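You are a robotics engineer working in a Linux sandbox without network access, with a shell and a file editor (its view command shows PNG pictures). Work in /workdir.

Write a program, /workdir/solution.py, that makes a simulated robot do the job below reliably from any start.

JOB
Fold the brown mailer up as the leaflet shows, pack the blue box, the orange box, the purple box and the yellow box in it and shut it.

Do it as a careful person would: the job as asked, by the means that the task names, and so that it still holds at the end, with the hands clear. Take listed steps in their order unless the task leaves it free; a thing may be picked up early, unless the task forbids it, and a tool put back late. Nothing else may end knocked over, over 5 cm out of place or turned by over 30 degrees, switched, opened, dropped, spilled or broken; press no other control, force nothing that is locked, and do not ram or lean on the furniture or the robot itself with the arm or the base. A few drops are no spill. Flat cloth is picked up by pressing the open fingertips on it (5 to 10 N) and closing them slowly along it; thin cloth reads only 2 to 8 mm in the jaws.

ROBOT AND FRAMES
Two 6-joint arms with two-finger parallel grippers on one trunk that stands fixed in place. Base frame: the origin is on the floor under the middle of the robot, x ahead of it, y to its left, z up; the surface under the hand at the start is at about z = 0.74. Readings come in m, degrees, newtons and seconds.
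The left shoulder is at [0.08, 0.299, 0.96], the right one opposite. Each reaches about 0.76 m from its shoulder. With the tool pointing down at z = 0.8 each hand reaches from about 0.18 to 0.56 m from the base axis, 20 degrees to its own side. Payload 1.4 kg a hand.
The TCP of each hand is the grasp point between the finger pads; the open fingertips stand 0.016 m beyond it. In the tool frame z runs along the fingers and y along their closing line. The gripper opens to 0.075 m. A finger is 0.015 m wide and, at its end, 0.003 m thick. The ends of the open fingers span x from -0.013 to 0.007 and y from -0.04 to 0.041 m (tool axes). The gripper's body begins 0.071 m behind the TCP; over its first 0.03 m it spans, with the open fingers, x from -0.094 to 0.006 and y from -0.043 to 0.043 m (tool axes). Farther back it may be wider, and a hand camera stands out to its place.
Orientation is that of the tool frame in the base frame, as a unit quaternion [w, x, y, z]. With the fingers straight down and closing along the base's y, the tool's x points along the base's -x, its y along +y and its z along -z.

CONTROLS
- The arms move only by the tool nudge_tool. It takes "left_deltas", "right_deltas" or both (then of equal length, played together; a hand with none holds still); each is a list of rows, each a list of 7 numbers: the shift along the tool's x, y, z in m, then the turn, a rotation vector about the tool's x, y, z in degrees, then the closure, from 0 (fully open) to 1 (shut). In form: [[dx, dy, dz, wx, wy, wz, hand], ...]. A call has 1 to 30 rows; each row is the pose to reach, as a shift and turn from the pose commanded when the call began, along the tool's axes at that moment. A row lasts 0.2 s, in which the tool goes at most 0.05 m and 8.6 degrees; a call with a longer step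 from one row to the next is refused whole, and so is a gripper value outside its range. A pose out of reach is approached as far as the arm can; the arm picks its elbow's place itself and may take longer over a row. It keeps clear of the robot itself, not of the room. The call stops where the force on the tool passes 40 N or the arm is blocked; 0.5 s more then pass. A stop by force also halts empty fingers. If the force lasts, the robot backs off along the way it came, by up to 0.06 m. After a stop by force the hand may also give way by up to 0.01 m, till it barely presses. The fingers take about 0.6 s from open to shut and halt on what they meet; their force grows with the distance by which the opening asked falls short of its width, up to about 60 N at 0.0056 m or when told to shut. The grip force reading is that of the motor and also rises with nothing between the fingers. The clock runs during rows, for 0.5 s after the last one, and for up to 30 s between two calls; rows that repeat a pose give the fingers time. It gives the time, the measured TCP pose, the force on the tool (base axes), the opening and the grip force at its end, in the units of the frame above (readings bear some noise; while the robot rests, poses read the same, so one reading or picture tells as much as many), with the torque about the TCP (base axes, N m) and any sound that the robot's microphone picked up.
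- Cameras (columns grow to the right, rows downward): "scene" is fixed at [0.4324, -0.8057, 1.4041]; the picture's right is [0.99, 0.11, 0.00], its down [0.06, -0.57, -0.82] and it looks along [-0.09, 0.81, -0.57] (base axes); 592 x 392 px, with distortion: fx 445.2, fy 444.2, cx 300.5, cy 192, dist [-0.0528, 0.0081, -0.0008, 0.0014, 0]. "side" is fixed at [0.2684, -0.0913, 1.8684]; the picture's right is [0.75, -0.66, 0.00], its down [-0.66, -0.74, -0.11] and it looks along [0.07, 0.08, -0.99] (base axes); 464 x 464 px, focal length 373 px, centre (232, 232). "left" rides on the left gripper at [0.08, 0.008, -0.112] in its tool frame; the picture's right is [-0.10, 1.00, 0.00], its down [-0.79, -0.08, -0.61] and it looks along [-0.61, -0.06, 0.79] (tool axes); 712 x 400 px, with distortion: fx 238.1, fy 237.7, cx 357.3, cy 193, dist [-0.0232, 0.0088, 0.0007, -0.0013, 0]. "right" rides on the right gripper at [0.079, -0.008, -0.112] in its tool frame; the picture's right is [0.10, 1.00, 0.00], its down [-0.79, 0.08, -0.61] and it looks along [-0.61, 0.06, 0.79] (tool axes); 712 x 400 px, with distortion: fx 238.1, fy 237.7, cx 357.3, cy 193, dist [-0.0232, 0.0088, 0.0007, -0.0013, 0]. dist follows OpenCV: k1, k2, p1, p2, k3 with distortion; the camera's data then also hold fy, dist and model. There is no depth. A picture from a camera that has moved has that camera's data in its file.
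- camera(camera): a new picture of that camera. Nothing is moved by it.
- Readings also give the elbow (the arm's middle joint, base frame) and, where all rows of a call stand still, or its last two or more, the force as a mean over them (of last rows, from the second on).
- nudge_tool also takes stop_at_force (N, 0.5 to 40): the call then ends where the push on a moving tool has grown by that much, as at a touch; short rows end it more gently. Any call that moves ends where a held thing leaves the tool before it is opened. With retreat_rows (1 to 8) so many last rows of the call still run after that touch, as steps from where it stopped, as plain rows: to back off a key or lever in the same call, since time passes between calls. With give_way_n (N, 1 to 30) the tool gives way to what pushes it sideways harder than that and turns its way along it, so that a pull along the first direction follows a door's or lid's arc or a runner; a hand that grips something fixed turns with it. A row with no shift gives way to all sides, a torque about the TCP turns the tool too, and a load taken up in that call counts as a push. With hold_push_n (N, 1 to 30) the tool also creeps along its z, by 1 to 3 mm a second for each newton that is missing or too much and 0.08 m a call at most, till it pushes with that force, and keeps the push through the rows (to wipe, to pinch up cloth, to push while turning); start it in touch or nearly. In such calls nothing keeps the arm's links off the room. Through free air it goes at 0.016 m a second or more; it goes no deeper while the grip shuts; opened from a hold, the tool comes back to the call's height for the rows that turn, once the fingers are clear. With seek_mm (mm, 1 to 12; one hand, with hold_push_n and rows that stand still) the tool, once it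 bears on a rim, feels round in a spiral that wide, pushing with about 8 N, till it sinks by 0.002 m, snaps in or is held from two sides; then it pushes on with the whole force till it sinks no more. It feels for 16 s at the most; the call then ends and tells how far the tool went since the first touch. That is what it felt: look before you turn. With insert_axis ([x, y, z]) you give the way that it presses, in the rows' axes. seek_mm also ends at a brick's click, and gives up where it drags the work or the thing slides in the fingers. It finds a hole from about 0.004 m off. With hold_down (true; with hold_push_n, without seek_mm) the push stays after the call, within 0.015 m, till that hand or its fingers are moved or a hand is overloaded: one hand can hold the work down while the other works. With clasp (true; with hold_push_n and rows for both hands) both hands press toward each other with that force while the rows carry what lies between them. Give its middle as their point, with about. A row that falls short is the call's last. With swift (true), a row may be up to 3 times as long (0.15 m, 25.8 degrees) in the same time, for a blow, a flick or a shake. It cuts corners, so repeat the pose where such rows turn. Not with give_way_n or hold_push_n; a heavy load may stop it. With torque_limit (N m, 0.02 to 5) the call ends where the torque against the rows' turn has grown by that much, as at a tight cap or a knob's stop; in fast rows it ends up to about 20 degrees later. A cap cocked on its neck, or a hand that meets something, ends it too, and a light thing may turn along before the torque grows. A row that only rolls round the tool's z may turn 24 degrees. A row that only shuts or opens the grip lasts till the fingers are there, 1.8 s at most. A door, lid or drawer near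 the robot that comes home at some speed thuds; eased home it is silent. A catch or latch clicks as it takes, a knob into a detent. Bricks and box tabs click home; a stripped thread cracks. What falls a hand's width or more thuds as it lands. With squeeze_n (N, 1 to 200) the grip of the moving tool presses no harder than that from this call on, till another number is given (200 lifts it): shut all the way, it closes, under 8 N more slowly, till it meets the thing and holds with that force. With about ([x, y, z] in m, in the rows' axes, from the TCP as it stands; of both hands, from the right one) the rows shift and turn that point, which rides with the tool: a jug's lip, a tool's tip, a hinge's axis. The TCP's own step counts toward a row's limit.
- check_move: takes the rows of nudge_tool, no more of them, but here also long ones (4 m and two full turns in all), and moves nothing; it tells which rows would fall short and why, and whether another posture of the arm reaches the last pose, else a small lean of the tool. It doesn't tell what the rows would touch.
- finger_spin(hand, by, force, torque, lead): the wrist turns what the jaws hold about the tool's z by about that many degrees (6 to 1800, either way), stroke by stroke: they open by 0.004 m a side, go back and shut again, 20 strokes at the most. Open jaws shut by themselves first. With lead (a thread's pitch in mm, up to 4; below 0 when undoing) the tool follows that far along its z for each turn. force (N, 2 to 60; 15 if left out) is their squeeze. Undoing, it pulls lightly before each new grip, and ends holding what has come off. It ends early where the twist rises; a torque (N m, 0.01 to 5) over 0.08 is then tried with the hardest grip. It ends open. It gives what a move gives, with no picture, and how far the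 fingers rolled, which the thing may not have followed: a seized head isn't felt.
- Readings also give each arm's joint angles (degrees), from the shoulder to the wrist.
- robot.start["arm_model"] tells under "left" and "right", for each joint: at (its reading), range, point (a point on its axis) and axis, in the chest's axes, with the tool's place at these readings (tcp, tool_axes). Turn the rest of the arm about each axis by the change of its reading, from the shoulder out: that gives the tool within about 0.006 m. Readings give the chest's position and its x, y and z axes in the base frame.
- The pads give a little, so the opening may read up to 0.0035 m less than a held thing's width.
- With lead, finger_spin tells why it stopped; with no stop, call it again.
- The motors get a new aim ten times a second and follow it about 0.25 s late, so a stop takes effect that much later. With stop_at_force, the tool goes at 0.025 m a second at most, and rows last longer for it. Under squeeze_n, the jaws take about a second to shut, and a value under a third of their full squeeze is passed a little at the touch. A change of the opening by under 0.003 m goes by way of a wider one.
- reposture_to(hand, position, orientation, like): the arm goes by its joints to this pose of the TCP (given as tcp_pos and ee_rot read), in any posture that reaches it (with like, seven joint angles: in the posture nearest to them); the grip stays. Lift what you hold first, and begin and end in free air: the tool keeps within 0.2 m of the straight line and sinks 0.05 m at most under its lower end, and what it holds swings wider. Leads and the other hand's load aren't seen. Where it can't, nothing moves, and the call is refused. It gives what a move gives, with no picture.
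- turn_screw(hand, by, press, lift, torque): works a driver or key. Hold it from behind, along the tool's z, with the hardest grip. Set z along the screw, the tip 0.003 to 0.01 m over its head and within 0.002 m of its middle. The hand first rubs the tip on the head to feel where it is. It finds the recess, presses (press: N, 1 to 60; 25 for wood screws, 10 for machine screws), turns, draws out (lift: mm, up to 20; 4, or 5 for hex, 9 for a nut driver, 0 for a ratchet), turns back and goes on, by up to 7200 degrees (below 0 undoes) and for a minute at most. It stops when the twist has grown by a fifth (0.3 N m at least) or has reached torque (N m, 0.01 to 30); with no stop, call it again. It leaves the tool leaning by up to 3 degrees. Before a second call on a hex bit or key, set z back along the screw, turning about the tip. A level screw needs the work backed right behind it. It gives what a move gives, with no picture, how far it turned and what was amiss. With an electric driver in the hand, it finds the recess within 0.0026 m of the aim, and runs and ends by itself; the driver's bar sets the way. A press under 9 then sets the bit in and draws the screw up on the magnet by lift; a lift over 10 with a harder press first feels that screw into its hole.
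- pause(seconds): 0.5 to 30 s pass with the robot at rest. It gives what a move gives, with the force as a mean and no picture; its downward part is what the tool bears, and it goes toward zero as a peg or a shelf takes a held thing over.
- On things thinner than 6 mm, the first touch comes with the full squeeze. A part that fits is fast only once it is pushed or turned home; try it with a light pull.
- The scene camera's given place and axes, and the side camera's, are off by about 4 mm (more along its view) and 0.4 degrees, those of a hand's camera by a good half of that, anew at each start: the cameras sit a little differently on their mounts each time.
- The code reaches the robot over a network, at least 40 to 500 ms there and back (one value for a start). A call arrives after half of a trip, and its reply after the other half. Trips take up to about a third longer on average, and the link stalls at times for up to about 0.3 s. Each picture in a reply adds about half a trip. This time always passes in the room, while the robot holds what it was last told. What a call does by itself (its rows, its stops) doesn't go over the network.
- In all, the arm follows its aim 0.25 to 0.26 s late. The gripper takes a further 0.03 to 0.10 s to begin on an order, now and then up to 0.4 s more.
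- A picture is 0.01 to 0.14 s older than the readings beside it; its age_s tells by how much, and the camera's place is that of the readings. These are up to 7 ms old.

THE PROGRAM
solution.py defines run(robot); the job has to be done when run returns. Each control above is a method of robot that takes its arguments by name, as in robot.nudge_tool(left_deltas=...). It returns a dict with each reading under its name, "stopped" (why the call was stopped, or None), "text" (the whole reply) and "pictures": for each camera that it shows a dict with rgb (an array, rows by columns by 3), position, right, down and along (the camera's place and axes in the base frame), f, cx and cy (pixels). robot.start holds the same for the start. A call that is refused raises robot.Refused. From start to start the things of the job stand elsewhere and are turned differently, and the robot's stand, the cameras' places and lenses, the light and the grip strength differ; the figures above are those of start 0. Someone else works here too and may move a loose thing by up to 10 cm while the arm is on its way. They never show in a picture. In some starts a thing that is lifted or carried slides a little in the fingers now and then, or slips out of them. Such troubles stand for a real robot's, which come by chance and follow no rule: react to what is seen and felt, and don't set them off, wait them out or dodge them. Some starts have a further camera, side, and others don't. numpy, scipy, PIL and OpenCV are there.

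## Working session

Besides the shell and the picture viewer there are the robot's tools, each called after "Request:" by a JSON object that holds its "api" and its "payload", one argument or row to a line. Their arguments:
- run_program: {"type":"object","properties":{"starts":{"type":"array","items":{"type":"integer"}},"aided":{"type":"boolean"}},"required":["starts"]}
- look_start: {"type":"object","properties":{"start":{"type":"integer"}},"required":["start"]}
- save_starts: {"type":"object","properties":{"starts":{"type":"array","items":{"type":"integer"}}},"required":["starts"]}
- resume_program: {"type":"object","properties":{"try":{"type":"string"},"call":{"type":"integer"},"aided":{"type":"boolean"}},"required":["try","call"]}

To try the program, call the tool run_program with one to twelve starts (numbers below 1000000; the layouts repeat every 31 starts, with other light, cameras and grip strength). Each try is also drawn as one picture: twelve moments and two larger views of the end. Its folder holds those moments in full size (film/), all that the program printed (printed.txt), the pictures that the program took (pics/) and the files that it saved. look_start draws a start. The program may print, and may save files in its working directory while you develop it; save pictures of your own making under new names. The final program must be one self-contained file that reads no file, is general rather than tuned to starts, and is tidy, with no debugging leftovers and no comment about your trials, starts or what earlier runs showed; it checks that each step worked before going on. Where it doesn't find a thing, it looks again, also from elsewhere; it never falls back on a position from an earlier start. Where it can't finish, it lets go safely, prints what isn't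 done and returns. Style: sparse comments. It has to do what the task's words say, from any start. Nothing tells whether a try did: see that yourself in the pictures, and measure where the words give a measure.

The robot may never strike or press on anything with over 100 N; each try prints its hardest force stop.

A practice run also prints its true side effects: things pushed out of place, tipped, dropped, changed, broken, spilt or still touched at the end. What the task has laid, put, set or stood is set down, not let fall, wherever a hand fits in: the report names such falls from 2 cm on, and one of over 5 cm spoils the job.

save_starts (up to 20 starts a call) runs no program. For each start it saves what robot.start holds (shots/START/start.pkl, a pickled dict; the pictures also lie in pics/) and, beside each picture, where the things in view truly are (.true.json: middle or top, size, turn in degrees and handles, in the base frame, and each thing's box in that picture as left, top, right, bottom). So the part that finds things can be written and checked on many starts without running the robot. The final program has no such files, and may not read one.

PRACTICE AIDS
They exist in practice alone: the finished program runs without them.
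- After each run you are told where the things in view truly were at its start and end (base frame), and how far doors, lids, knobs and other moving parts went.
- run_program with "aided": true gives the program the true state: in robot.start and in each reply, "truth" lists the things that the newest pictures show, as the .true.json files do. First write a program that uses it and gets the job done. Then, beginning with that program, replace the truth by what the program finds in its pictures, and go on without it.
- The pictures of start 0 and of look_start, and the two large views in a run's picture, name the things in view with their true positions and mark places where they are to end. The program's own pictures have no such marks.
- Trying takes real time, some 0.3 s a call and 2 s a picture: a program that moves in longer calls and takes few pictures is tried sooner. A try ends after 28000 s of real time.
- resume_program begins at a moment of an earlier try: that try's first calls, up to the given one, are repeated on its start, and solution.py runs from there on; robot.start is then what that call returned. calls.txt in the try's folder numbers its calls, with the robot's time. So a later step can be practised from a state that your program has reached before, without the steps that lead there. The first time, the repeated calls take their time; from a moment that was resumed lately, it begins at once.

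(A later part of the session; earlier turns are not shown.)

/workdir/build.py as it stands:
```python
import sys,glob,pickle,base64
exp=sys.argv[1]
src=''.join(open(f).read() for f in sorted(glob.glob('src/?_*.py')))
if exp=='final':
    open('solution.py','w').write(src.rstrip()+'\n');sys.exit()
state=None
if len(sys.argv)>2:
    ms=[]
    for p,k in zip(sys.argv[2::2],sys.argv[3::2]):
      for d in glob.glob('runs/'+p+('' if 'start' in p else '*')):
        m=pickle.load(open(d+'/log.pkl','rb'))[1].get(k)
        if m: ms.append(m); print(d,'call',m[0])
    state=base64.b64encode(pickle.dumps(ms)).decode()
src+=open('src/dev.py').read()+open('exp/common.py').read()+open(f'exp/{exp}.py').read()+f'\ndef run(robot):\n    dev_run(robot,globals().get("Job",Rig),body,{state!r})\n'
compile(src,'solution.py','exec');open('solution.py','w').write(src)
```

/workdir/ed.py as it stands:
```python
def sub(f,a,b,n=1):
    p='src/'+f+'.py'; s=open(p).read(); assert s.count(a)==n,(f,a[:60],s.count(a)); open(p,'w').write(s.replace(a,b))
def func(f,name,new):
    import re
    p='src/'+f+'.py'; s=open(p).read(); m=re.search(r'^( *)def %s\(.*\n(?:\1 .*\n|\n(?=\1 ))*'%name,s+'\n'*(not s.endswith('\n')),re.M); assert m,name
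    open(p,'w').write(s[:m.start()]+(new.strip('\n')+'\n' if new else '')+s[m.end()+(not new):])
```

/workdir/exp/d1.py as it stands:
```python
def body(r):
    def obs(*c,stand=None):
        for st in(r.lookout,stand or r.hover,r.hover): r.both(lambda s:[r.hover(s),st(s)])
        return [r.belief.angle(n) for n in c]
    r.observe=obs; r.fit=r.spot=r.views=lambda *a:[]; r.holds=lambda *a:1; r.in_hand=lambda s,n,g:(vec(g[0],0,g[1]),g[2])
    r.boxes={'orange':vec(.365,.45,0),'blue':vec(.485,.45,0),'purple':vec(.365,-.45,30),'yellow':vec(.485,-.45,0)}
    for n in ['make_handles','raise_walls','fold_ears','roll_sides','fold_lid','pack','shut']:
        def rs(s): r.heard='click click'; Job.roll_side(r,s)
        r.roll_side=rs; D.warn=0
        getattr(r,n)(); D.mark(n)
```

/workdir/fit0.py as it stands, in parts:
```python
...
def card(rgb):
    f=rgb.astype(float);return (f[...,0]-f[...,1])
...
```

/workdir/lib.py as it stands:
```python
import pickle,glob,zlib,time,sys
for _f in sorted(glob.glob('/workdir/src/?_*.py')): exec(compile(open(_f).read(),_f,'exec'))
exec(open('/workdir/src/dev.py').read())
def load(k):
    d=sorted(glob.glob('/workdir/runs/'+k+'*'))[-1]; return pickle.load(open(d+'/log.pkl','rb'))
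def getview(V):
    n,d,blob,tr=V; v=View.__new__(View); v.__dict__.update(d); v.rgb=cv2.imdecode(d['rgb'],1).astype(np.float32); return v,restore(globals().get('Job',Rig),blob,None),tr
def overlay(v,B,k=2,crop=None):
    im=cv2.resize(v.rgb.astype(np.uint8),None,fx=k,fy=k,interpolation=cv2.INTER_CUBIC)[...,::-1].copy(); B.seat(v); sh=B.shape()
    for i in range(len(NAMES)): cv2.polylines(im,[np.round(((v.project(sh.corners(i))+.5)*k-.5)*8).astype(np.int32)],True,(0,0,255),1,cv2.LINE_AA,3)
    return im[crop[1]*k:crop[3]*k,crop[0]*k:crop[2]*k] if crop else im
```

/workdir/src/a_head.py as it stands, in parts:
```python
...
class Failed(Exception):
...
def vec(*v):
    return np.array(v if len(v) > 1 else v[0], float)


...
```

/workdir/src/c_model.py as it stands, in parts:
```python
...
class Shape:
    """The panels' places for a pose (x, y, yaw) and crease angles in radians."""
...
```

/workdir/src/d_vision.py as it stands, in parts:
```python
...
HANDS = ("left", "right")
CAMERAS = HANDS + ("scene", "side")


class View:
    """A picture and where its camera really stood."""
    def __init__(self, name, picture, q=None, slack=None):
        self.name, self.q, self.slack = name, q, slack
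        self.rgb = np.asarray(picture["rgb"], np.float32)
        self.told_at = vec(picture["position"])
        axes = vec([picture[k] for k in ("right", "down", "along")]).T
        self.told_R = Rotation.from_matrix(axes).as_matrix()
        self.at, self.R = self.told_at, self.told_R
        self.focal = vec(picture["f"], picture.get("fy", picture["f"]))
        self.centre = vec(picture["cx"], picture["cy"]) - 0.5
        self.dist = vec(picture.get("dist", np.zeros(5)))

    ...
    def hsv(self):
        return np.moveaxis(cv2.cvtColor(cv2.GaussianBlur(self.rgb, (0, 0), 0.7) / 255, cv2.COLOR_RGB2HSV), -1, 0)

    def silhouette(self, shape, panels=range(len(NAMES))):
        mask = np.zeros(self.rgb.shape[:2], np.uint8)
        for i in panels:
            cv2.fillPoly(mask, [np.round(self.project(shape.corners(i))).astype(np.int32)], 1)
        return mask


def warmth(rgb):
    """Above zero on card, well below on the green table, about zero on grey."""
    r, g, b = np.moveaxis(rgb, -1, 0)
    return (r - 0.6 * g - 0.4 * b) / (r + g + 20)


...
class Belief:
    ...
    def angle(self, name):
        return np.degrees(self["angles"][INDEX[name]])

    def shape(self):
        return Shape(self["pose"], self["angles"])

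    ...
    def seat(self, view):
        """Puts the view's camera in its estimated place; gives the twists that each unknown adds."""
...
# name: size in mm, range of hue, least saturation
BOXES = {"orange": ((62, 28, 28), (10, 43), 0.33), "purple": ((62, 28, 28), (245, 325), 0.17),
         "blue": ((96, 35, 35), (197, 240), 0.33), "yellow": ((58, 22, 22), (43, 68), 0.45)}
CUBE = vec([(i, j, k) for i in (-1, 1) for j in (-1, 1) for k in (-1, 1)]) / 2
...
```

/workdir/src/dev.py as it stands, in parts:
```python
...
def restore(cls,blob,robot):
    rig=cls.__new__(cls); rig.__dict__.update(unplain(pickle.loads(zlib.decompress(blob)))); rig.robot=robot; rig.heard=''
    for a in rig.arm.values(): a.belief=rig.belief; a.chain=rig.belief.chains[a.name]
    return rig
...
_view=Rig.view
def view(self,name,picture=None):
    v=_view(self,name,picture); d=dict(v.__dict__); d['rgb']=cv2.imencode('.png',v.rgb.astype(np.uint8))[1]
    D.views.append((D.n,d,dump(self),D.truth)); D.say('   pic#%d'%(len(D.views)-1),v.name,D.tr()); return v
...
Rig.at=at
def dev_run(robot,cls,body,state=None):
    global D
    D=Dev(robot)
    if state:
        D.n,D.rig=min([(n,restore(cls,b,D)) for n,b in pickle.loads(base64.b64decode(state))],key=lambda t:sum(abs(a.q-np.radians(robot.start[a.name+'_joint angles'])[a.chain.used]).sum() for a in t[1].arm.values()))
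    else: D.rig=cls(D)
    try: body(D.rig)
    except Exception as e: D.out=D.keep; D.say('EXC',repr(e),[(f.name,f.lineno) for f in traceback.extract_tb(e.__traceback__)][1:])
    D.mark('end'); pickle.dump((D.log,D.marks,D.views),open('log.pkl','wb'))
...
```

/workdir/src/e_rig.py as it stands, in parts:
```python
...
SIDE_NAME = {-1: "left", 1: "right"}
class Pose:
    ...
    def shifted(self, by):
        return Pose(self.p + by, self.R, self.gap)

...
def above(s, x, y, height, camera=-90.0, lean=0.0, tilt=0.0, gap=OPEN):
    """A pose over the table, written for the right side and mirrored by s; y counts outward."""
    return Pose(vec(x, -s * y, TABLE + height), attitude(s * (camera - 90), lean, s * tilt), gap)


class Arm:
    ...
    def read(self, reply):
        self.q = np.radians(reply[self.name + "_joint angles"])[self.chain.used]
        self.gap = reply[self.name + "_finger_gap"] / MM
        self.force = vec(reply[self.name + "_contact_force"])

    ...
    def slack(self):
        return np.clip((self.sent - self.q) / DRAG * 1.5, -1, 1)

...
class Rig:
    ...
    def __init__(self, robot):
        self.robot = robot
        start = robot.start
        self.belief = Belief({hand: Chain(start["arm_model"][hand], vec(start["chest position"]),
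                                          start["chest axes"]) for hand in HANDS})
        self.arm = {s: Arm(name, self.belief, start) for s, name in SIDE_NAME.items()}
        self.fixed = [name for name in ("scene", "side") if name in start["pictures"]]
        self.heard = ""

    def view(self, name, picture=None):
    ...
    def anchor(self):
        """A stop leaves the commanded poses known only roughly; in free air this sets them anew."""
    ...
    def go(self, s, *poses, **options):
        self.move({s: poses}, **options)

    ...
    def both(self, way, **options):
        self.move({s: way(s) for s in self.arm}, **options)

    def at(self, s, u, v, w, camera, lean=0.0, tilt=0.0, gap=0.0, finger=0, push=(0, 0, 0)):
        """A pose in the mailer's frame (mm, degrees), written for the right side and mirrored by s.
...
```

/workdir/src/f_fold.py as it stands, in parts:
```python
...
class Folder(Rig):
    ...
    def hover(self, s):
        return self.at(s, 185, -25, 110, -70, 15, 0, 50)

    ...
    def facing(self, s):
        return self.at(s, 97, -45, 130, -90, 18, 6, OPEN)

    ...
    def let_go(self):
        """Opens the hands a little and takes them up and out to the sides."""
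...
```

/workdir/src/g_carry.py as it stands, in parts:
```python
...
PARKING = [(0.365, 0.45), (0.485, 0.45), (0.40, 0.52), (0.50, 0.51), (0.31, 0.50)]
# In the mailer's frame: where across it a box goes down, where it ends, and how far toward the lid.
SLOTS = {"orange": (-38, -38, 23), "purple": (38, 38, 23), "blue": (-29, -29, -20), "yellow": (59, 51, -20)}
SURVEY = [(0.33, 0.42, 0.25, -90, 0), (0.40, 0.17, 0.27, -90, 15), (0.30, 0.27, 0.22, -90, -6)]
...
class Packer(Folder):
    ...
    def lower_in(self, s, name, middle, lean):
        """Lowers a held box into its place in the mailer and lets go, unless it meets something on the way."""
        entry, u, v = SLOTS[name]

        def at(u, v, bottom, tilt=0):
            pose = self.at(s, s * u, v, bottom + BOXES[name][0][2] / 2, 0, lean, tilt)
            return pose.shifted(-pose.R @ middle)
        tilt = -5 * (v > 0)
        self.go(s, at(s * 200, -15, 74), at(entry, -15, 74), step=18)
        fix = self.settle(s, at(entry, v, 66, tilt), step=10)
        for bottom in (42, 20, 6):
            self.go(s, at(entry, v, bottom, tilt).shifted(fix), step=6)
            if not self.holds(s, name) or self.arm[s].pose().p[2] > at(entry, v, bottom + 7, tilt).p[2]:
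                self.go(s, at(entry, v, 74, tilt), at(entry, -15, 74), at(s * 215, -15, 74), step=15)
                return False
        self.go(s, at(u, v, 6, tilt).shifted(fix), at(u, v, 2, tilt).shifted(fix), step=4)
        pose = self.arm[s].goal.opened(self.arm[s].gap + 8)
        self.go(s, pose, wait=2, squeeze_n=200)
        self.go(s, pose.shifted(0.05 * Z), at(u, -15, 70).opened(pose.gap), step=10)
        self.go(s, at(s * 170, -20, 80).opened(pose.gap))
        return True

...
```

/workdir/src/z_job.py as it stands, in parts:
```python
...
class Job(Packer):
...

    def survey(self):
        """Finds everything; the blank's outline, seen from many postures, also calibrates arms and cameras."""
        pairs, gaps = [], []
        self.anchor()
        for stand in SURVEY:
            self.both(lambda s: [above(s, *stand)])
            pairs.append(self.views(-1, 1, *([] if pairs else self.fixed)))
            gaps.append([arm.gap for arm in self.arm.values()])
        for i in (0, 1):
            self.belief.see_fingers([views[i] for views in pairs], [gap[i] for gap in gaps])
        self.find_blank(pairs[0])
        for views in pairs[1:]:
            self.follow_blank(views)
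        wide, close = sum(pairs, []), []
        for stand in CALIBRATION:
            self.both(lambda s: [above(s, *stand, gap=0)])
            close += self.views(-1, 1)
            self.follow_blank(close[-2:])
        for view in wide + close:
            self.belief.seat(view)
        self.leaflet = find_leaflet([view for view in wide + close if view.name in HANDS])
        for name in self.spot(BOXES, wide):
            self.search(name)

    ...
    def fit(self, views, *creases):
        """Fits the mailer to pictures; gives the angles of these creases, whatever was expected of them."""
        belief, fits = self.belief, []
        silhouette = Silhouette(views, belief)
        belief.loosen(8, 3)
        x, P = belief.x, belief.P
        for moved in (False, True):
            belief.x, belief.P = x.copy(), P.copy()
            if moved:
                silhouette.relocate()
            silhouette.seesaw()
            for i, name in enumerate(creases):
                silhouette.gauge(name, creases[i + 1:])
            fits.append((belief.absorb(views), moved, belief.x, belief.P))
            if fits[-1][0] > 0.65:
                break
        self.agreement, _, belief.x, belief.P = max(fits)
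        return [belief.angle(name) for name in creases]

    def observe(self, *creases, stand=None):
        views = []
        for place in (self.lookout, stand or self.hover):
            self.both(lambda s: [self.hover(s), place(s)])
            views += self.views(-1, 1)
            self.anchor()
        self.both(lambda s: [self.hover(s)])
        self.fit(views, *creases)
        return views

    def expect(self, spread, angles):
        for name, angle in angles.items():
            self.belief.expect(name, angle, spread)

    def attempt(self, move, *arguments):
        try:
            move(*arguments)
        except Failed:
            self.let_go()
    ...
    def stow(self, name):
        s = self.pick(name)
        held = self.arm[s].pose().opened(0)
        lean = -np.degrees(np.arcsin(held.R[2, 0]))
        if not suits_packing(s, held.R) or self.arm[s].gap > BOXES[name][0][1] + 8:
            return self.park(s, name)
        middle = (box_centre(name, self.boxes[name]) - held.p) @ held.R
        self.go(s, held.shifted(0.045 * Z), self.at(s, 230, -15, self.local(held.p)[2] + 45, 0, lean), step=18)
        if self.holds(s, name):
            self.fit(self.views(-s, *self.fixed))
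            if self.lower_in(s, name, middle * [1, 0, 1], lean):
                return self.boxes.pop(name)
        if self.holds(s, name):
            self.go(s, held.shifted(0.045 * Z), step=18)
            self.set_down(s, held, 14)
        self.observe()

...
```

Request:
{"api": "resume_program", "payload": {
  "try": "096_start1",
  "call": 514,
  "aided": true
}}

```text
start 1: the program ran to its end; ended at 1332 s after 26 calls; force stops 0; side effects: none; picture: runs/097_start1/film.png
truly, at the start (base frame, m): brown mailer middle [0.363, -0.055, 0.741], turned -78.0 degrees; blue box middle [0.485, 0.222, 0.757], turned 90.0 degrees; brown mailer inside top [0.367, -0.054, 0.743], turned -78.0 degrees; orange box middle [0.466, 0.354, 0.754], turned -106.0 degrees; purple box middle [0.545, -0.231, 0.754], turned -30.0 degrees; yellow box middle [0.418, -0.349, 0.751], turned 141.0 degrees; brown mailer right outer wall middle [0.39, -0.183, 0.741], turned to -0.0 degrees (shut 90.0, open 0.0); brown mailer right front ear middle [0.308, -0.194, 0.741], turned to -0.0 degrees (shut 90.0, open 0.0); brown mailer right wall top middle [0.397, -0.213, 0.741], turned to 0.0 degrees (shut 90.0, open 0.0); brown mailer right inner wall middle [0.403, -0.243, 0.741], turned to 0.0 degrees (shut 90.0, open 0.0); brown mailer right back ear middle [0.47, -0.16, 0.741], turned to 0.0 degrees (shut 90.0, open 0.0); brown mailer front wall middle [0.281, -0.072, 0.741], turned to 0.0 degrees (shut 90.0, open 0.0); brown mailer left inner wall middle [0.324, 0.133, 0.741], turned to 0.0 degrees (shut 90.0, open 0.0); brown mailer left wall top middle [0.33, 0.104, 0.741], turned to 0.0 degrees (shut 90.0, open 0.0); brown mailer left outer wall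 middle [0.336, 0.074, 0.741], turned to -0.0 degrees (shut 90.0, open 0.0); brown mailer left front ear middle [0.257, 0.05, 0.741], turned to -0.0 degrees (shut 90.0, open 0.0)
truly, at the end (base frame, m): brown mailer middle [0.399, 0.0, 0.741], turned -90.0 degrees; blue box middle [0.379, 0.032, 0.76], turned 90.0 degrees; brown mailer inside top [0.403, 0.0, 0.743], turned -90.0 degrees; purple box middle [0.425, -0.039, 0.757], turned 90.0 degrees; yellow box middle [0.378, -0.055, 0.754], turned -90.0 degrees; brown mailer right wall top middle [0.4, -0.1, 0.797], turned to 85.3 degrees (shut 90.0, open 0.0); brown mailer left wall top middle [0.399, 0.1, 0.797], turned to 82.0 degrees (shut 90.0, open 0.0); brown mailer right front ear middle [0.368, -0.101, 0.768], turned to 89.5 degrees (shut 90.0, open 0.0); brown mailer left front ear middle [0.367, 0.1, 0.768], turned to 89.5 degrees (shut 90.0, open 0.0); brown mailer right outer wall middle [0.4, -0.104, 0.769], turned to 89.6 degrees (shut 90.0, open 0.0); brown mailer left outer wall middle [0.399, 0.103, 0.769], turned to 89.5 degrees (shut 90.0, open 0.0); brown mailer right inner wall middle [0.4, -0.097, 0.77], turned to 95.1 degrees (shut 90.0, open 0.0); brown mailer right lid wing middle [0.4, -0.093, 0.774], turned to 88.3 degrees (shut 90.0, open 0.0); brown mailer left inner wall middle [0.399, 0.096, 0.77], turned to 97.2 degrees (shut 90.0, open 0.0); brown mailer left lid wing middle [0.399, 0.092, 0.774], turned to 88.9 degrees (shut 90.0, open 0.0); brown mailer right back ear middle [0.431, -0.1, 0.767], turned to 89.5 degrees (shut 90.0, open 0.0)
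truly, parts that move: brown mailer right outer wall turns from 90 (shut) to 0 (open) degrees: -0 at the start, -0.1 to 90.4 on the way, 89.6 at the end; brown mailer right front ear turns from 90 (shut) to 0 (open) degrees: -0 at the start, -75.2 to 152.9 on the way, 89.5 at the end; brown mailer right wall top turns from 90 (shut) to 0 (open) degrees: 0 at the start, 0 to 100.5 on the way, 85.3 at the end; brown mailer right inner wall turns from 90 (shut) to 0 (open) degrees: 0 at the start, -3.1 to 111.1 on the way, 95.1 at the end; brown mailer right back ear turns from 90 (shut) to 0 (open) degrees: 0 at the start, -78.8 to 145.1 on the way, 89.5 at the end; brown mailer front wall turns from 90 (shut) to 0 (open) degrees: 0 at the start, 0 to 159.9 on the way, 89 at the end; brown mailer left inner wall turns from 90 (shut) to 0 (open) degrees: 0 at the start, -5.7 to 103.7 on the way, 97.2 at the end; brown mailer left wall top turns from 90 (shut) to 0 (open) degrees: 0 at the start, 0 to 100 on the way, 82 at the end
```

```bash
cd /workdir && ./all; ./fl 0 515 545 130
```

```text
### runs/097_start1
520 lower_lid -1 M(0 -5 0) B91 F91 L29 T70 lfe90 lo90 lt82 lw89 rbe90 rfe90 ri97 ro90 rt83 rw88
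527 tuck_flap -1 M(0 -5 0) L78 T104
528 press_lid -1 M(0 -5 0) L91 T89
532 seat_lid -1 M(0 -5 0) rt85 |540#3 0.84 T-15 lbe+90
10:04:40
515 R(100 -1 68.8)e(0 -1 -1)F(0 0 1)g0 M(2 -1 1 y0) B84 BL57 F91 lfe90 lo90 lt82 rbe90 rfe90 ri98 ro90 rt82 rw87
516 R(100 -2 59.5)e(0 -2 -3)F(-1 2 8)g0 
517 R(99 -2 61.0)e(-1 -2 -1)F(-2 2 17)g0 
518 L(-13 131 125.0)e(2 -1 1)F(0 1 2)g75 L-26 T70 lw89
519 L(-13 -12 100.7)e(2 10 5)F(2 3 3)g75 B91 BL150 L59
520 L(-16 20 173.6)e(-1 -1 -4)F(-1 -1 -2)g75 BL120 L29
521 L(-15 -16 157.8)e(0 -1 1)F(1 1 2)g39 
522 L(-15 -47 103.0)e(0 4 1)F(1 2 2)g39 BL142 L51 T98 rt83
523 L(-14 -42 89.5)e(1 1 1)F(2 1 2)g39 BL144 L53 T117
524 L(-14 -45 77.2)e(2 1 0)F(3 2 2)g39 BL151 L60
525 L(-14 -46 72.2)e(3 1 2)F(1 -1 3)g40 BL154 L63
526 L(-14 -49 62.9)e(4 1 0)F(-2 -2 4)g38 BL163 L72 ri96
527 L(-15 -54 63.3)e(4 0 -1)F(0 -4 3)g40 BL170 L78 T104 rw88
528 L(-15 -20 73.1)e(0 -1 -3)F(0 -1 -1)g55 BL182 F89 L91 T89
529 L(-16 -37 79.5)e(-1 0 -2)F(2 2 0)g55 
530 L(-24 -48 57.9)e(-9 -8 -1)F(0 0 14)g55 
532 L(-18 -41 126.0)e(-3 0 -3)F(0 1 -2)g55 rt85
533 R(100 -2 139.3)e(0 -2 -3)F(0 -1 -2)g0 
534 L(-161 -11 164.5)e(-1 -1 -1)F(0 -6 -1)g75 R(161 -11 164.1)e(1 -1 -1)F(0 -1 -1)g75 li97
537 L(-156 -25 109.2)e(-1 0 -1)F(1 -4 0)g75 R(155 -25 108.6)e(0 0 -1)F(-1 -4 -1)g75 
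540 L(-183 -26 109.7)e(2 -1 0)F(-1 -2 -1)g50 R(184 -27 109.0)e(-1 -2 -1)F(2 -2 -1)g50 
```

```bash
cd /workdir && cat > jumps.py <<'E'
import pickle,glob,sys,numpy as np
for d in sorted(sum((glob.glob('runs/'+p+'*') for p in sys.argv[1:]),[])):
    try: L=pickle.load(open(d+'/log.pkl','rb'))[0]
    except Exception: continue
    if not L or L[0][0]>1: continue
    last={};near={};o=[]
    for n,name,kw,r,*_ in L:
        H=np.array([r[h+'_tcp_pos'] for h in('left','right')]) if 'left_tcp_pos' in r else None
        for k in last:
            if H is not None: near[k]=min(near[k],(np.linalg.norm(H-last[k][1],axis=1) if 'box' in k else H[:,2]-.74+.02).min())
        for t in r.get('truth',[]):
            k=t['name']
            if k.endswith(' box') or k=='brown mailer':
                c=np.array(t['centre'])
                if k in last and np.linalg.norm(c-last[k][1])>.012 and near[k]>.06: o.append('%s %d-%d t%.0f %.0fmm'%(k,last[k][0],n,r['time_s'],1e3*np.linalg.norm(c-last[k][1])))
                last[k]=(n,c); near[k]=(np.linalg.norm(H-c,axis=1) if 'box' in k else H[:,2]-.74+.02).min()
    print(d[5:],len(L),o)
E
python3 jumps.py 07 08 09 | cut -c1-170
```

```text
Traceback (most recent call last):
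  File "/workdir/jumps.py", line 16, in <module>
    last[k]=(n,c); near[k]=(np.linalg.norm(H-c,axis=1) if 'box' in k else H[:,2]-.74+.02).min()
                                                                          ~^^^^^
TypeError: 'NoneType' object is not subscriptable
```

```bash
cd /workdir && sed -i "s/ in r else None/ in r else H/; s/    last={};near/    H=np.ones((2,3));last={};near/" jumps.py && python3 jumps.py 07 08 09 | cut -c1-170
```

```text
075_start14 221 []
075_start16 135 []
075_start20 86 ['purple box 54-55 t100 59mm']Traceback (most recent call last):
  File "/workdir/jumps.py", line 15, in <module>
    if k in last and np.linalg.norm(c-last[k][1])>.012 and near[k]>.06: o.append('%s %d-%d t%.0f %.0fmm'%(k,last[k][0],n,r['time_s'],1e3*np.linalg.norm(c-last[k][1])))
                                                                                                                         ~^^^^^^^^^^
KeyError: 'time_s'
```

```bash
cd /workdir && sed -i "s/r\['time_s'\]/r.get('time_s',0)/" jumps.py && python3 jumps.py 06 07 08 09 | cut -c1-170 | tr '\n' ';'
```

```text
075_start14 221 [];075_start16 135 [];075_start20 86 ['purple box 54-55 t100 59mm'];075_start28 240 ['yellow box 29-30 t0 32mm', 'yellow box 30-31 t44 46mm'];075_start30 234 [];075_start4 234 [];077_start14 319 ['brown mailer 164-165 t273 15mm', 'brown mailer 165-166 t278 92mm'];077_start20 327 [];077_start28 98 [];077_start4 179 ['blue box 41-42 t63 98mm'];078_start14 152 [];078_start20 208 ['brown mailer 167-168 t333 75mm', 'brown mailer 168-169 t337 68mm'];078_start28 197 [];078_start4 87 [];085_start20 234 ['brown mailer 173-174 t355 73mm', 'brown mailer 174-175 t359 63mm'];085_start23 185 ['brown mailer 173-174 t330 58mm', 'brown mailer 174-175 t334 32mm', 'brown mailer 175-176 t335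 28mm'];085_start4 288 ['brown mailer 157-158 t277 128mm', 'brown mailer 158-159 t281 118mm', 'brown mailer 270-271 t595 36mm'];085_start7 355 ['brown mailer 173-174 t330 77mm', 'brown mailer 174-175 t334 73mm'];096_start0 607 ['brown mailer 161-162 t295 71mm', 'brown mailer 162-163 t299 73mm'];096_start1 586 ['purple box 56-57 t102 13mm', 'purple box 57-58 t0 61mm', 'brown mailer 99-100 t184 25mm', 'brown mailer 164-165 t344 75mm', 'brown mailer 165-166 t347 77;096_start2 586 ['brown mailer 161-162 t323 74mm', 'brown mailer 162-163 t327 77mm'];096_start3 600 ['brown mailer 112-113 t181 29mm', 'brown mailer 193-194 t348 75mm', 'brown mailer 194-195 t351 77mm'];096_start5 568 ['brown mailer 161-162 t296 73mm', 'brown mailer 162-163 t299 75mm', 'brown mailer 239-240 t506 18mm'];096_start6 592 ['brown mailer 161-162 t304 70mm', 'brown mailer 162-163 t308 74mm', 'brown mailer 239-240 t520 28mm'];096_start8 595 ['brown mailer 148-149 t263 73mm', 'brown mailer 149-150 t267 75mm', 'brown mailer 153-154 t279 13mm', 'brown mailer 197-198 t400 30mm', 'brown mailer 246-;096_start9 570 ['brown mailer 162-163 t312 75mm'];
```

```bash
cd /workdir && cat > p.py <<'E'
from ed import *
open('src/d_vision.py','a').write('''
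def pixels_inside(view, name, mailer):
    """How much of a box's colour shows in the mailer. A warm colour must be more vivid than the card."""
    _, (low, high), least = BOXES[name]
    hue, saturation, value = view.hsv()[:, view.silhouette(mailer, range(3)) > 0]
    if high < 90:
        least = np.median(saturation[hue < 90]) + 0.17
    return ((low < hue) & (hue < high) & (saturation > least) & (value > 0.3)).sum()

''')
sub('g_carry','''# In the mailer's frame: where across it a box goes down, where it ends, and how far toward the lid.
SLOTS = {"orange": (-38, -38, 23), "purple": (38, 38, 23), "blue": (-29, -29, -20), "yellow": (59, 51, -20)}''','''SLOTS = {"orange": (-38, 23), "purple": (38, 23), "blue": (-29, -20), "yellow": (52, -20)}''')
sub('g_carry','entry, u, v = SLOTS','u, v = SLOTS')
sub('g_carry','at(entry,','at(u,',6)
sub('g_carry','self.go(s, at(u, v, 6, tilt).shifted(fix), at(u, v, 2','self.go(s, at(u, v, 2')
sub('z_job','''                return self.boxes.pop(name)
''','''                return
''')
func('z_job','pack','''
    def packed(self, name):
        s = np.sign(SLOTS[name][0])
        self.go(s, self.facing(s))
        view, = self.views(s)
        self.go(s, self.hover(s))
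        return pixels_inside(view, name, self.belief.shape()) > 200

    def pack(self):
        for name in SLOTS:
            for _ in range(5):
                self.stow(name)
                self.both(lambda s: [self.hover(s)], squeeze_n=200)
                if self.packed(name):
                    del self.boxes[name]
                    break
            else:
                raise Failed(f"the {name} box would not go in")
        self.observe(stand=self.facing)
''')
func('z_job','observe','''
    def observe(self, *creases, stand=None):
        """Looks at the mailer from nearby, and from high above if it isn't found there."""
        for _ in range(3):
            with suppress(Failed):
                views = []
                for place in (self.lookout, stand or self.hover):
                    self.both(lambda s: [self.hover(s), place(s)])
                    views += self.views(-1, 1)
                    self.anchor()
                self.both(lambda s: [self.hover(s)])
                if self.fit(views, *creases) > 0.4:
                    return
            self.let_go()
            self.both(lambda s: [above(s, *SURVEY[0])])
            self.fit(self.views(-1, 1, *self.fixed), *creases)
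        raise Failed("the mailer is not to be seen as it should be")
''')
sub('z_job','''        self.agreement, _, belief.x, belief.P = max(fits)
        return [belief.angle(name) for name in creases]''','''        agreement, _, belief.x, belief.P = max(fits)
        return agreement''')
sub('z_job','gives the angles of these creases, whatever was expected of them.','these creases are measured anew. Gives the share of its outline that agrees.')
E
python3 p.py; python3 - <<'E'
s=open('/workdir/src/dev.py').read()
s=s.replace("def dev_run(","_fit=Job.fit\ndef fit(self,*a):\n    self.agreement=_fit(self,*a); return self.agreement\nJob.fit=fit\ndef dev_run(")
open('/workdir/src/dev.py','w').write(s)
E
cat > t18.py <<'E'
from lib import *
for m,b,V in pickle.load(open('v/pack.pkl','rb')):
    r=restore(Job,b,None); sh=r.belief.shape(); o=[]
    for x in V:
        v=getview(x)[0]; r.belief.seat(v); o.append([int(pixels_inside(v,n,sh)) for n in SLOTS])
    print(m,o)
E
python3 t18.py; sed -i 's/r.observe=obs;/r.observe=obs; r.packed=lambda n:1;/' exp/d1.py; python3 dry.py d1 .39 0 -90 | tail -1; tail -c 300 src/d_vision.py; head -c 100 src/e_rig.py
```

```text
mark fold_lid [[0, 0, 0, 0], [2, 0, 0, 0]]
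mark pack [[1125, 1223, 2273, 1081], [1099, 1197, 1781, 1246]]
mark fold_lid [[0, 0, 0, 0], [0, 0, 0, 0]]
mark pack [[1084, 974, 2461, 1007], [946, 1173, 2110, 1329]]
mark fold_lid [[0, 0, 0, 0], [0, 0, 0, 0]]
mark pack [[1184, 1312, 2201, 667], [1090, 1486, 2170, 1204]]
mark fold_lid [[0, 0, 0, 0], [0, 0, 0, 0]]
mark pack [[1144, 1136, 2458, 1053], [1434, 1515, 2199, 1431]]
mark fold_lid [[0, 0, 0, 0], [1, 0, 0, 0]]
mark pack [[1235, 1434, 2768, 1054], [1286, 1559, 2074, 1272]]
mark fold_lid [[0, 0, 0, 0], [0, 0, 0, 0]]
mark pack [[1009, 939, 2287, 914], [1206, 1116, 2100, 1274]]
mark fold_lid [[0, 0, 0, 0], [0, 0, 0, 0]]
mark pack [[1157, 1414, 2497, 650], [897, 1001, 1765, 422]]
mark fold_lid [[0, 0, 0, 0], [0, 0, 0, 0]]
mark pack [[962, 1128, 2486, 1056], [1122, 1146, 1909, 1410]]
329 calls
 than the card."""
    _, (low, high), least = BOXES[name]
    hue, saturation, value = view.hsv()[:, view.silhouette(mailer, range(3)) > 0]
    if high < 90:
        least = np.median(saturation[hue < 90]) + 0.17
    return ((low < hue) & (hue < high) & (saturation > least) & (value > 0.3)).sum()

# ---------------------------------------------------------------- moving

OPEN = 75.0
SIDE_NAME = {
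```

```bash
cd /workdir && echo >> src/d_vision.py; cat > t19.py <<'E'
from lib import *
import json,collections
R=collections.defaultdict(list)
for n in range(31):
    S=pickle.load(open(f'shots/{n}/start.pkl','rb'))
    for c,p in S['pictures'].items():
        v=View(c,p); h,s,val=v.hsv(); T=json.load(open(glob.glob(f'shots/{n}/pics/*{c}.true.json')[0]))
        T=T if isinstance(T,list) else T['things']
        for t in T:
            k=t['name'][:-4]
            if k in BOXES:
                l,tp,r,b=map(int,[v_ for k_,v_ in t.items() if 'box' in k_][0]); H,Sa=h[tp:b,l:r].ravel(),s[tp:b,l:r].ravel(); lo,hi=BOXES[k][1]
                m=(H>lo-12)&(H<hi+12)&(Sa>BOXES[k][2])&(val[tp:b,l:r].ravel()>.25)
                if m.sum()>40: R[k,c in HANDS].append((np.median(H[m]),np.median(Sa[m])))
for k,v in sorted(R.items()): v=vec(v); print(k,len(v),np.percentile(v[:,0],[0,5,50,95,100]),np.percentile(v[:,1]*100,[0,5,50]))
E
python3 t19.py
```

```text
Traceback (most recent call last):
  File "/workdir/t19.py", line 12, in <module>
    l,tp,r,b=map(int,[v_ for k_,v_ in t.items() if 'box' in k_][0]); H,Sa=h[tp:b,l:r].ravel(),s[tp:b,l:r].ravel(); lo,hi=BOXES[k][1]
                     ~~~~~~~~~~~~~~~~~~~~~~~~~~~~~~~~~~~~~~~~~~^^^
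IndexError: list index out of range
```

```bash
cd /workdir && head -c 420 shots/3/pics/*scene.true.json | tr -d ' \n'; sed -i "s/if 'box' in k_\]/if isinstance(v_,list) and len(v_)==4]/" t19.py; python3 t19.py
```

```text
{"time_s":0.0,"things":[{"name":"brownmailer","centre":[0.37,-0.067,0.741],"size":[0.206,0.113,0.003],"yaw":-55.0,"tilt":0,"foot_top_z":[0.74,0.743],"box":[271,153,359,231]},{"name":"bluebox","centre":[0.466,0.239,0.757],"size":[0.096,0.035,0.035],"yaw":107.0,"tilt":0,"foot_top_z":[0.74,0.775],"box":[171,258,210,323]},{"name":"brownmailerinside","top":[0.373,-0.0Traceback (most recent call last):
  File "/workdir/t19.py", line 12, in <module>
    l,tp,r,b=map(int,[v_ for k_,v_ in t.items() if isinstance(v_,list) and len(v_)==4][0]); H,Sa=h[tp:b,l:r].ravel(),s[tp:b,l:r].ravel(); lo,hi=BOXES[k][1]
                     ~~~~~~~~~~~~~~~~~~~~~~~~~~~~~~~~~~~~~~~~~~~~~~~~~~~~~~~~~~~~~~~~~^^^
IndexError: list index out of range
```

```bash
cd /workdir && sed -i "s/if k in BOXES:/if k in BOXES and 'box' in t:/" t19.py; python3 t19.py
```

```text
('blue', False) 58 [199.4 202.8 212.4 218.  218.2] [37.4 42.1 50.3]
('blue', True) 52 [203.2 207.2 210.4 215.2 219. ] [47.9 49.6 60.2]
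('orange', False) 57 [26.  28.6 32.9 36.1 37.8] [38.4 41.  52.4]
('orange', True) 47 [27.6 28.9 31.4 34.6 39.1] [41.5 47.5 58.9]
('purple', False) 60 [255.2 260.4 273.1 285.9 298.2] [21.  22.4 26.8]
('purple', True) 46 [250.8 254.6 265.3 282.5 304. ] [23.5 25.1 29.9]
('yellow', False) 58 [42.7 46.1 51.1 56.4 60.1] [50.3 54.8 62.5]
('yellow', True) 45 [48.1 49.3 51.9 57.5 58.8] [49.  52.3 64.9]
```

```bash
cd /workdir && python3 - <<'E'
s=open('t19.py').read()
s=s.replace("        for t in T:\n","""        M=[t for t in json.load(open(glob.glob(f'shots/{n}/pics/*scene.true.json')[0]))['things'] if t['name']=='brown mailer'][0]
        sil=v.silhouette(Shape(vec(*M['centre'][:2],np.radians(M['yaw'])),np.zeros(20)))>0; px=v.rgb[sil&(warmth(v.rgb)>.04)]
        if len(px)<300: continue
        card=np.median(px,0); card/=card.mean(); R['card',c in HANDS].append((card[0]*100,card[2])); v.rgb=v.rgb*np.float32(vec(1.2,1.02,.78)/card); h,s,val=v.hsv()
        for t in T:
""")
open('t19.py','w').write(s)
E
python3 t19.py
```

```text
('blue', False) 58 [203.2 204.8 214.1 218.7 219.9] [42.4 43.7 52.7]
('blue', True) 52 [206.5 208.2 211.9 216.3 219.8] [50.2 51.8 60.8]
('card', False) 62 [112.9 115.5 121.6 127.8 129.5] [69.4 71.3 75.4]
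('card', True) 62 [111.4 115.3 120.2 125.2 128.2] [69.8 72.1 76.6]
('orange', False) 57 [27.4 28.4 31.3 33.9 34.7] [40.6 41.7 50.9]
('orange', True) 47 [27.6 28.9 30.6 32.2 38.5] [39.4 50.3 58.3]
('purple', False) 60 [257.8 262.3 266.5 276.3 280.1] [21.9 25.3 29.3]
('purple', True) 46 [256.9 257.4 266.  272.5 275.1] [25.3 28.2 31.5]
('yellow', False) 58 [48.2 48.6 51.1 53.8 57.3] [50.7 52.4 61.8]
('yellow', True) 45 [48.5 49.4 51.3 53.  55.5] [50.1 52.8 64.1]
```

```bash
cd /workdir && cat > p.py <<'E'
from ed import *
sub('e_rig','''        self.heard = ""
''','''        self.balance = dict.fromkeys(CAMERAS, 1)
        self.heard = ""
''')
func('e_rig','view','''
    def view(self, camera):
        """A new picture from a fixed camera, or from the hand of that side."""
        name, arm = SIDE_NAME.get(camera, camera), self.arm.get(camera)
        view = View(name, self.robot.camera(camera=name)["pictures"][name], *((arm.q, arm.slack()) if arm else ()))
        view.rgb *= self.balance[name]
        self.belief.seat(view)
        return view
''')
func('e_rig','views','''
    def views(self, *cameras):
        return [self.view(camera) for camera in cameras]
''')
sub('d_vision','np.asarray(picture["rgb"], np.float32)','np.array(picture["rgb"], np.float32)')
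sub('d_vision','''CAMERAS = HANDS + ("scene", "side")
''','''CAMERAS = HANDS + ("scene", "side")
CARD_COLOUR = vec(1.2, 1.02, 0.78)
''')
sub('d_vision','(10, 43)','(10, 42)');sub('d_vision','(43, 68)','(42, 68)')
sub('z_job','''    def survey(self):''','''    def balance_colours(self, views):
        """Takes each camera's colour cast from how it shows the card."""
        for name in {view.name for view in views}:
            own = [view for view in views if view.name == name]
            card = np.median(np.concatenate([view.rgb[view.silhouette(self.belief.shape()) * warmth(view.rgb) > 0.02]
                                             for view in own]), 0)
            self.balance[name] = CARD_COLOUR * card.mean() / card
            for view in own:
                view.rgb *= self.balance[name]

    def survey(self):''')
sub('z_job','''        wide, close = sum(pairs, []), []
''','''        wide, close = sum(pairs, []), []
        self.balance_colours(wide)
''')
E
python3 p.py; sed -i 's/^def view(self,name,picture=None):/def view(self,name):/; s/v=_view(self,name,picture)/v=_view(self,name)/' src/dev.py; python3 dry.py d1 .39 0 -90 | tail -1; python3 - <<'E'
from lib import *
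V=load('096_start8')[2]; r=getview(V[9])[1]; vs=[getview(x)[0] for x in V[:8]]; r.balance={}
for v in vs: r.belief.seat(v)
r.balance_colours(vs); print({k:v*100 for k,v in r.balance.items()},vs[0].rgb.dtype)
E
python3 build.py j3
```

```text
329 calls
{'scene': array([107.8,  99.7,  90.3]), 'side': array([ 98.2,  98.3, 105.4]), 'left': array([101.1,  98.1, 100.8]), 'right': array([ 99.9,  98.2, 102.7])} float32
```

Request:
{"api": "run_program", "payload": {
  "starts": [10,11,12,13,15,17,18,19,21,22,24,25],
  "aided": true
}}

```text
start 10: the program ran to its end; ended at 1515 s after 621 calls; force stops 2, the hardest at 40 N; side effects: none; picture: runs/098_start10/film.png
truly, at the start (base frame, m): brown mailer middle [0.355, 0.032, 0.741], turned -54.0 degrees; blue box middle [0.346, 0.28, 0.757], turned -55.0 degrees; brown mailer inside top [0.358, 0.035, 0.743], turned -54.0 degrees; orange box middle [0.45, 0.386, 0.754], turned -50.0 degrees; purple box middle [0.281, -0.169, 0.754], turned 47.0 degrees; yellow box middle [0.342, -0.313, 0.751], turned 75.0 degrees; brown mailer left back ear middle [0.348, 0.182, 0.741], turned to 0.0 degrees (shut 90.0, open 0.0); brown mailer left lid wing middle [0.424, 0.222, 0.741], turned to 0.0 degrees (shut 90.0, open 0.0); brown mailer left outer wall middle [0.278, 0.138, 0.741], turned to -0.0 degrees (shut 90.0, open 0.0); brown mailer left wall top middle [0.259, 0.163, 0.741], turned to 0.0 degrees (shut 90.0, open 0.0); brown mailer left inner wall middle [0.242, 0.188, 0.741], turned to 0.0 degrees (shut 90.0, open 0.0); brown mailer lid middle [0.489, 0.131, 0.741], turned to -0.0 degrees (shut 90.0, open 0.0); brown mailer back wall middle [0.423, 0.082, 0.741], turned to -0.0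 degrees (shut 90.0, open 0.0); brown mailer front wall middle [0.287, -0.017, 0.741], turned to 0.0 degrees (shut 90.0, open 0.0); brown mailer right front ear middle [0.362, -0.117, 0.741], turned to -0.0 degrees (shut 90.0, open 0.0); brown mailer tuck flap middle [0.553, 0.177, 0.741], turned to -0.0 degrees (shut 90.0, open 0.0)
truly, at the end (base frame, m): brown mailer middle [0.405, -0.003, 0.741], turned -92.0 degrees; blue box middle [0.384, 0.027, 0.76], turned -92.0 degrees; brown mailer inside top [0.409, -0.003, 0.743], turned -92.0 degrees; orange box middle [0.429, 0.035, 0.757], turned -92.0 degrees; purple box middle [0.422, -0.039, 0.757], turned 87.0 degrees; yellow box middle [0.38, -0.057, 0.754], turned 87.0 degrees; brown mailer left wall top middle [0.409, 0.097, 0.797], turned to 79.8 degrees (shut 90.0, open 0.0); brown mailer right wall top middle [0.401, -0.103, 0.797], turned to 81.0 degrees (shut 90.0, open 0.0); brown mailer left outer wall middle [0.409, 0.1, 0.769], turned to 89.6 degrees (shut 90.0, open 0.0); brown mailer right front ear middle [0.368, -0.102, 0.768], turned to 89.5 degrees (shut 90.0, open 0.0); brown mailer right outer wall middle [0.4, -0.107, 0.769], turned to 89.6 degrees (shut 90.0, open 0.0); brown mailer left inner wall middle [0.408, 0.093, 0.771], turned to 99.3 degrees (shut 90.0, open 0.0); brown mailer left lid wing middle [0.408, 0.089, 0.774], turned to 89.7 degrees (shut 90.0, open 0.0); brown mailer right inner wall middle [0.401, -0.1, 0.771], turned to 98.1 degrees (shut 90.0, open 0.0); brown mailer right lid wing middle [0.401, -0.096, 0.774], turned to 88.9 degrees (shut 90.0, open 0.0); brown mailer lid middle [0.405, -0.003, 0.794], turned to 91.0 degrees (shut 90.0, open 0.0)
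truly, parts that move: brown mailer left back ear turns from 90 (shut) to 0 (open) degrees: 0 at the start, -78.8 to 147.9 on the way, 89.5 at the end; brown mailer left lid wing turns from 90 (shut) to 0 (open) degrees: 0 at the start, -0.1 to 162.1 on the way, 89.7 at the end; brown mailer left outer wall turns from 90 (shut) to 0 (open) degrees: -0 at the start, -0 to 90.5 on the way, 89.6 at the end; brown mailer left wall top turns from 90 (shut) to 0 (open) degrees: 0 at the start, 0 to 100.4 on the way, 79.8 at the end; brown mailer left inner wall turns from 90 (shut) to 0 (open) degrees: 0 at the start, -3.4 to 106.1 on the way, 99.3 at the end; brown mailer lid turns from 90 (shut) to 0 (open) degrees: -0 at the start, -47.1 to 91.1 on the way, 91 at the end; brown mailer back wall turns from 90 (shut) to 0 (open) degrees: -0 at the start, -0 to 162.4 on the way, 91.4 at the end; brown mailer front wall turns from 90 (shut) to 0 (open) degrees: 0 at the start, 0 to 161.4 on the way, 89 at the end

start 11: the program ran to its end; ended at 1181 s after 554 calls; force stops 0; side effects: none; picture: runs/098_start11/film.png
truly, at the start (base frame, m): brown mailer middle [0.394, 0.121, 0.741], turned -103.0 degrees; blue box middle [0.316, 0.445, 0.757], turned -170.0 degrees; brown mailer inside top [0.398, 0.12, 0.743], turned -103.0 degrees; orange box middle [0.612, 0.312, 0.754], turned -84.0 degrees; purple box middle [0.423, -0.171, 0.754], turned -92.0 degrees; yellow box middle [0.357, -0.213, 0.751], turned 115.0 degrees; brown mailer left front ear middle [0.341, 0.26, 0.741], turned to -0.0 degrees (shut 90.0, open 0.0); brown mailer right front ear middle [0.286, 0.017, 0.741], turned to -0.0 degrees (shut 90.0, open 0.0); brown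 mailer right inner wall middle [0.353, -0.067, 0.741], turned to 0.0 degrees (shut 90.0, open 0.0); brown mailer left outer wall middle [0.423, 0.249, 0.741], turned to -0.0 degrees (shut 90.0, open 0.0); brown mailer right wall top middle [0.359, -0.037, 0.741], turned to 0.0 degrees (shut 90.0, open 0.0); brown mailer left wall top middle [0.43, 0.279, 0.741], turned to 0.0 degrees (shut 90.0, open 0.0); brown mailer left inner wall middle [0.436, 0.308, 0.741], turned to 0.0 degrees (shut 90.0, open 0.0); brown mailer right outer wall middle [0.366, -0.007, 0.741], turned to -0.0 degrees (shut 90.0, open 0.0); brown mailer front wall middle [0.313, 0.139, 0.741], turned to 0.0 degrees (shut 90.0, open 0.0); brown mailer left back ear middle [0.502, 0.225, 0.741], turned to 0.0 degrees (shut 90.0, open 0.0)
truly, at the end (base frame, m): brown mailer middle [0.408, 0.002, 0.741], turned -92.0 degrees; blue box middle [0.392, 0.033, 0.76], turned 88.0 degrees; brown mailer inside top [0.412, 0.002, 0.743], turned -92.0 degrees; orange box middle [0.434, 0.039, 0.757], turned -91.0 degrees; purple box middle [0.43, -0.039, 0.757], turned -92.0 degrees; yellow box middle [0.371, -0.444, 0.751], turned 0.0 degrees; brown mailer front wall middle [0.352, 0.004, 0.769], turned to 91.2 degrees (shut 90.0, open 0.0); brown mailer left inner wall middle [0.411, 0.099, 0.771], turned to 98.8 degrees (shut 90.0, open 0.0); brown mailer left wall top middle [0.411, 0.102, 0.797], turned to 80.4 degrees (shut 90.0, open 0.0); brown mailer left outer wall middle [0.411, 0.106, 0.769], turned to 89.6 degrees (shut 90.0, open 0.0); brown mailer back wall middle [0.467, 0.001, 0.769], turned to 85.1 degrees (shut 90.0, open 0.0); brown mailer left back ear middle [0.445, 0.101, 0.77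], turned to 89.5 degrees (shut 90.0, open 0.0); brown mailer right wall top middle [0.405, -0.098, 0.796], turned to 93.2 degrees (shut 90.0, open 0.0); brown mailer lid middle [0.498, 0.0, 0.843], turned to -26.6 degrees (shut 90.0, open 0.0); brown mailer right inner wall middle [0.405, -0.094, 0.769], turned to 86.0 degrees (shut 90.0, open 0.0); brown mailer right outer wall middle [0.405, -0.101, 0.769], turned to 89.5 degrees (shut 90.0, open 0.0)
truly, parts that move: brown mailer left front ear turns from 90 (shut) to 0 (open) degrees: -0 at the start, -78.9 to 150 on the way, 89.5 at the end; brown mailer right front ear turns from 90 (shut) to 0 (open) degrees: -0 at the start, -78.9 to 154.2 on the way, 89.5 at the end; brown mailer right inner wall turns from 90 (shut) to 0 (open) degrees: 0 at the start, -3.1 to 100 on the way, 86 at the end; brown mailer left outer wall turns from 90 (shut) to 0 (open) degrees: -0 at the start, -0 to 90.5 on the way, 89.6 at the end; brown mailer right wall top turns from 90 (shut) to 0 (open) degrees: 0 at the start, 0 to 99.1 on the way, 93.2 at the end; brown mailer left wall top turns from 90 (shut) to 0 (open) degrees: 0 at the start, 0 to 101.1 on the way, 80.4 at the end; brown mailer left inner wall turns from 90 (shut) to 0 (open) degrees: 0 at the start, -5.5 to 111.1 on the way, 98.8 at the end; brown mailer right outer wall turns from 90 (shut) to 0 (open) degrees: -0 at the start, -0.1 to 90.4 on the way, 89.5 at the end

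start 12: the program ran to its end; ended at 1269 s after 560 calls; force stops 0; side effects: none; picture: runs/098_start12/film.png
truly, at the start (base frame, m): brown mailer middle [0.303, -0.04, 0.741], turned -77.0 degrees; blue box middle [0.481, 0.328, 0.757], turned 70.0 degrees; brown mailer inside top [0.307, -0.039, 0.743], turned -77.0 degrees; orange box middle [0.544, 0.139, 0.754], turned -26.0 degrees; purple box middle [0.303, -0.332, 0.754], turned -47.0 degrees; yellow box middle [0.423, -0.278, 0.751], turned -125.0 degrees; brown mailer left wall top middle [0.266, 0.118, 0.741], turned to 0.0 degrees (shut 90.0, open 0.0); brown mailer left back ear middle [0.355, 0.101, 0.741], turned to 0.0 degrees (shut 90.0, open 0.0); brown mailer left outer wall middle [0.273, 0.088, 0.741], turned to -0.0 degrees (shut 90.0, open 0.0); brown mailer left inner wall middle [0.259, 0.147, 0.741], turned to 0.0 degrees (shut 90.0, open 0.0); brown mailer left front ear middle [0.194, 0.063, 0.741], turned to -0.0 degrees (shut 90.0, open 0.0); brown mailer left lid wing middle [0.441, 0.108, 0.741], turned to 0.0 degrees (shut 90.0, open 0.0); brown mailer back wall middle [0.385, -0.02, 0.741], turned to -0.0 degrees (shut 90.0, open 0.0); brown mailer right front ear middle [0.251, -0.18, 0.741], turned to -0.0 degrees (shut 90.0, open 0.0); brown mailer right outer wall middle [0.333, -0.167, 0.741], turned to -0.0 degrees (shut 90.0, open 0.0); brown mailer right wall top middle [0.34, -0.197, 0.741], turned to 0.0 degrees (shut 90.0, open 0.0)
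truly, at the end (base frame, m): brown mailer middle [0.404, -0.001, 0.741], turned -90.0 degrees; blue box middle [0.382, 0.032, 0.76], turned 90.0 degrees; brown mailer inside top [0.408, -0.001, 0.743], turned -90.0 degrees; orange box middle [0.429, 0.04, 0.757], turned -90.0 degrees; purple box middle [0.43, -0.039, 0.757], turned 90.0 degrees; brown mailer left wall top middle [0.403, 0.099, 0.797], turned to 80.5 degrees (shut 90.0, open 0.0); brown mailer right wall top middle [0.404, -0.101, 0.797], turned to 80.4 degrees (shut 90.0, open 0.0); brown mailer left outer wall middle [0.403, 0.103, 0.769], turned to 89.6 degrees (shut 90.0, open 0.0); brown mailer right outer wall middle [0.404, -0.104, 0.769], turned to 89.6 degrees (shut 90.0, open 0.0); brown mailer right front ear middle [0.372, -0.101, 0.768], turned to 89.5 degrees (shut 90.0, open 0.0); brown mailer left inner wall middle [0.403, 0.096, 0.771], turned to 98.6 degrees (shut 90.0, open 0.0); brown mailer left lid wing middle [0.403, 0.091, 0.774], turned to 89.5 degrees (shut 90.0, open 0.0); brown mailer right inner wall middle [0.404, -0.097, 0.771], turned to 98.7 degrees (shut 90.0, open 0.0); brown mailer right lid wing middle [0.404, -0.093, 0.774], turned to 88.9 degrees (shut 90.0, open 0.0); brown mailer lid middle [0.404, -0.001, 0.794], turned to 91.0 degrees (shut 90.0, open 0.0); brown mailer front wall middle [0.347, -0.001, 0.769], turned to 89.0 degrees (shut 90.0, open 0.0)
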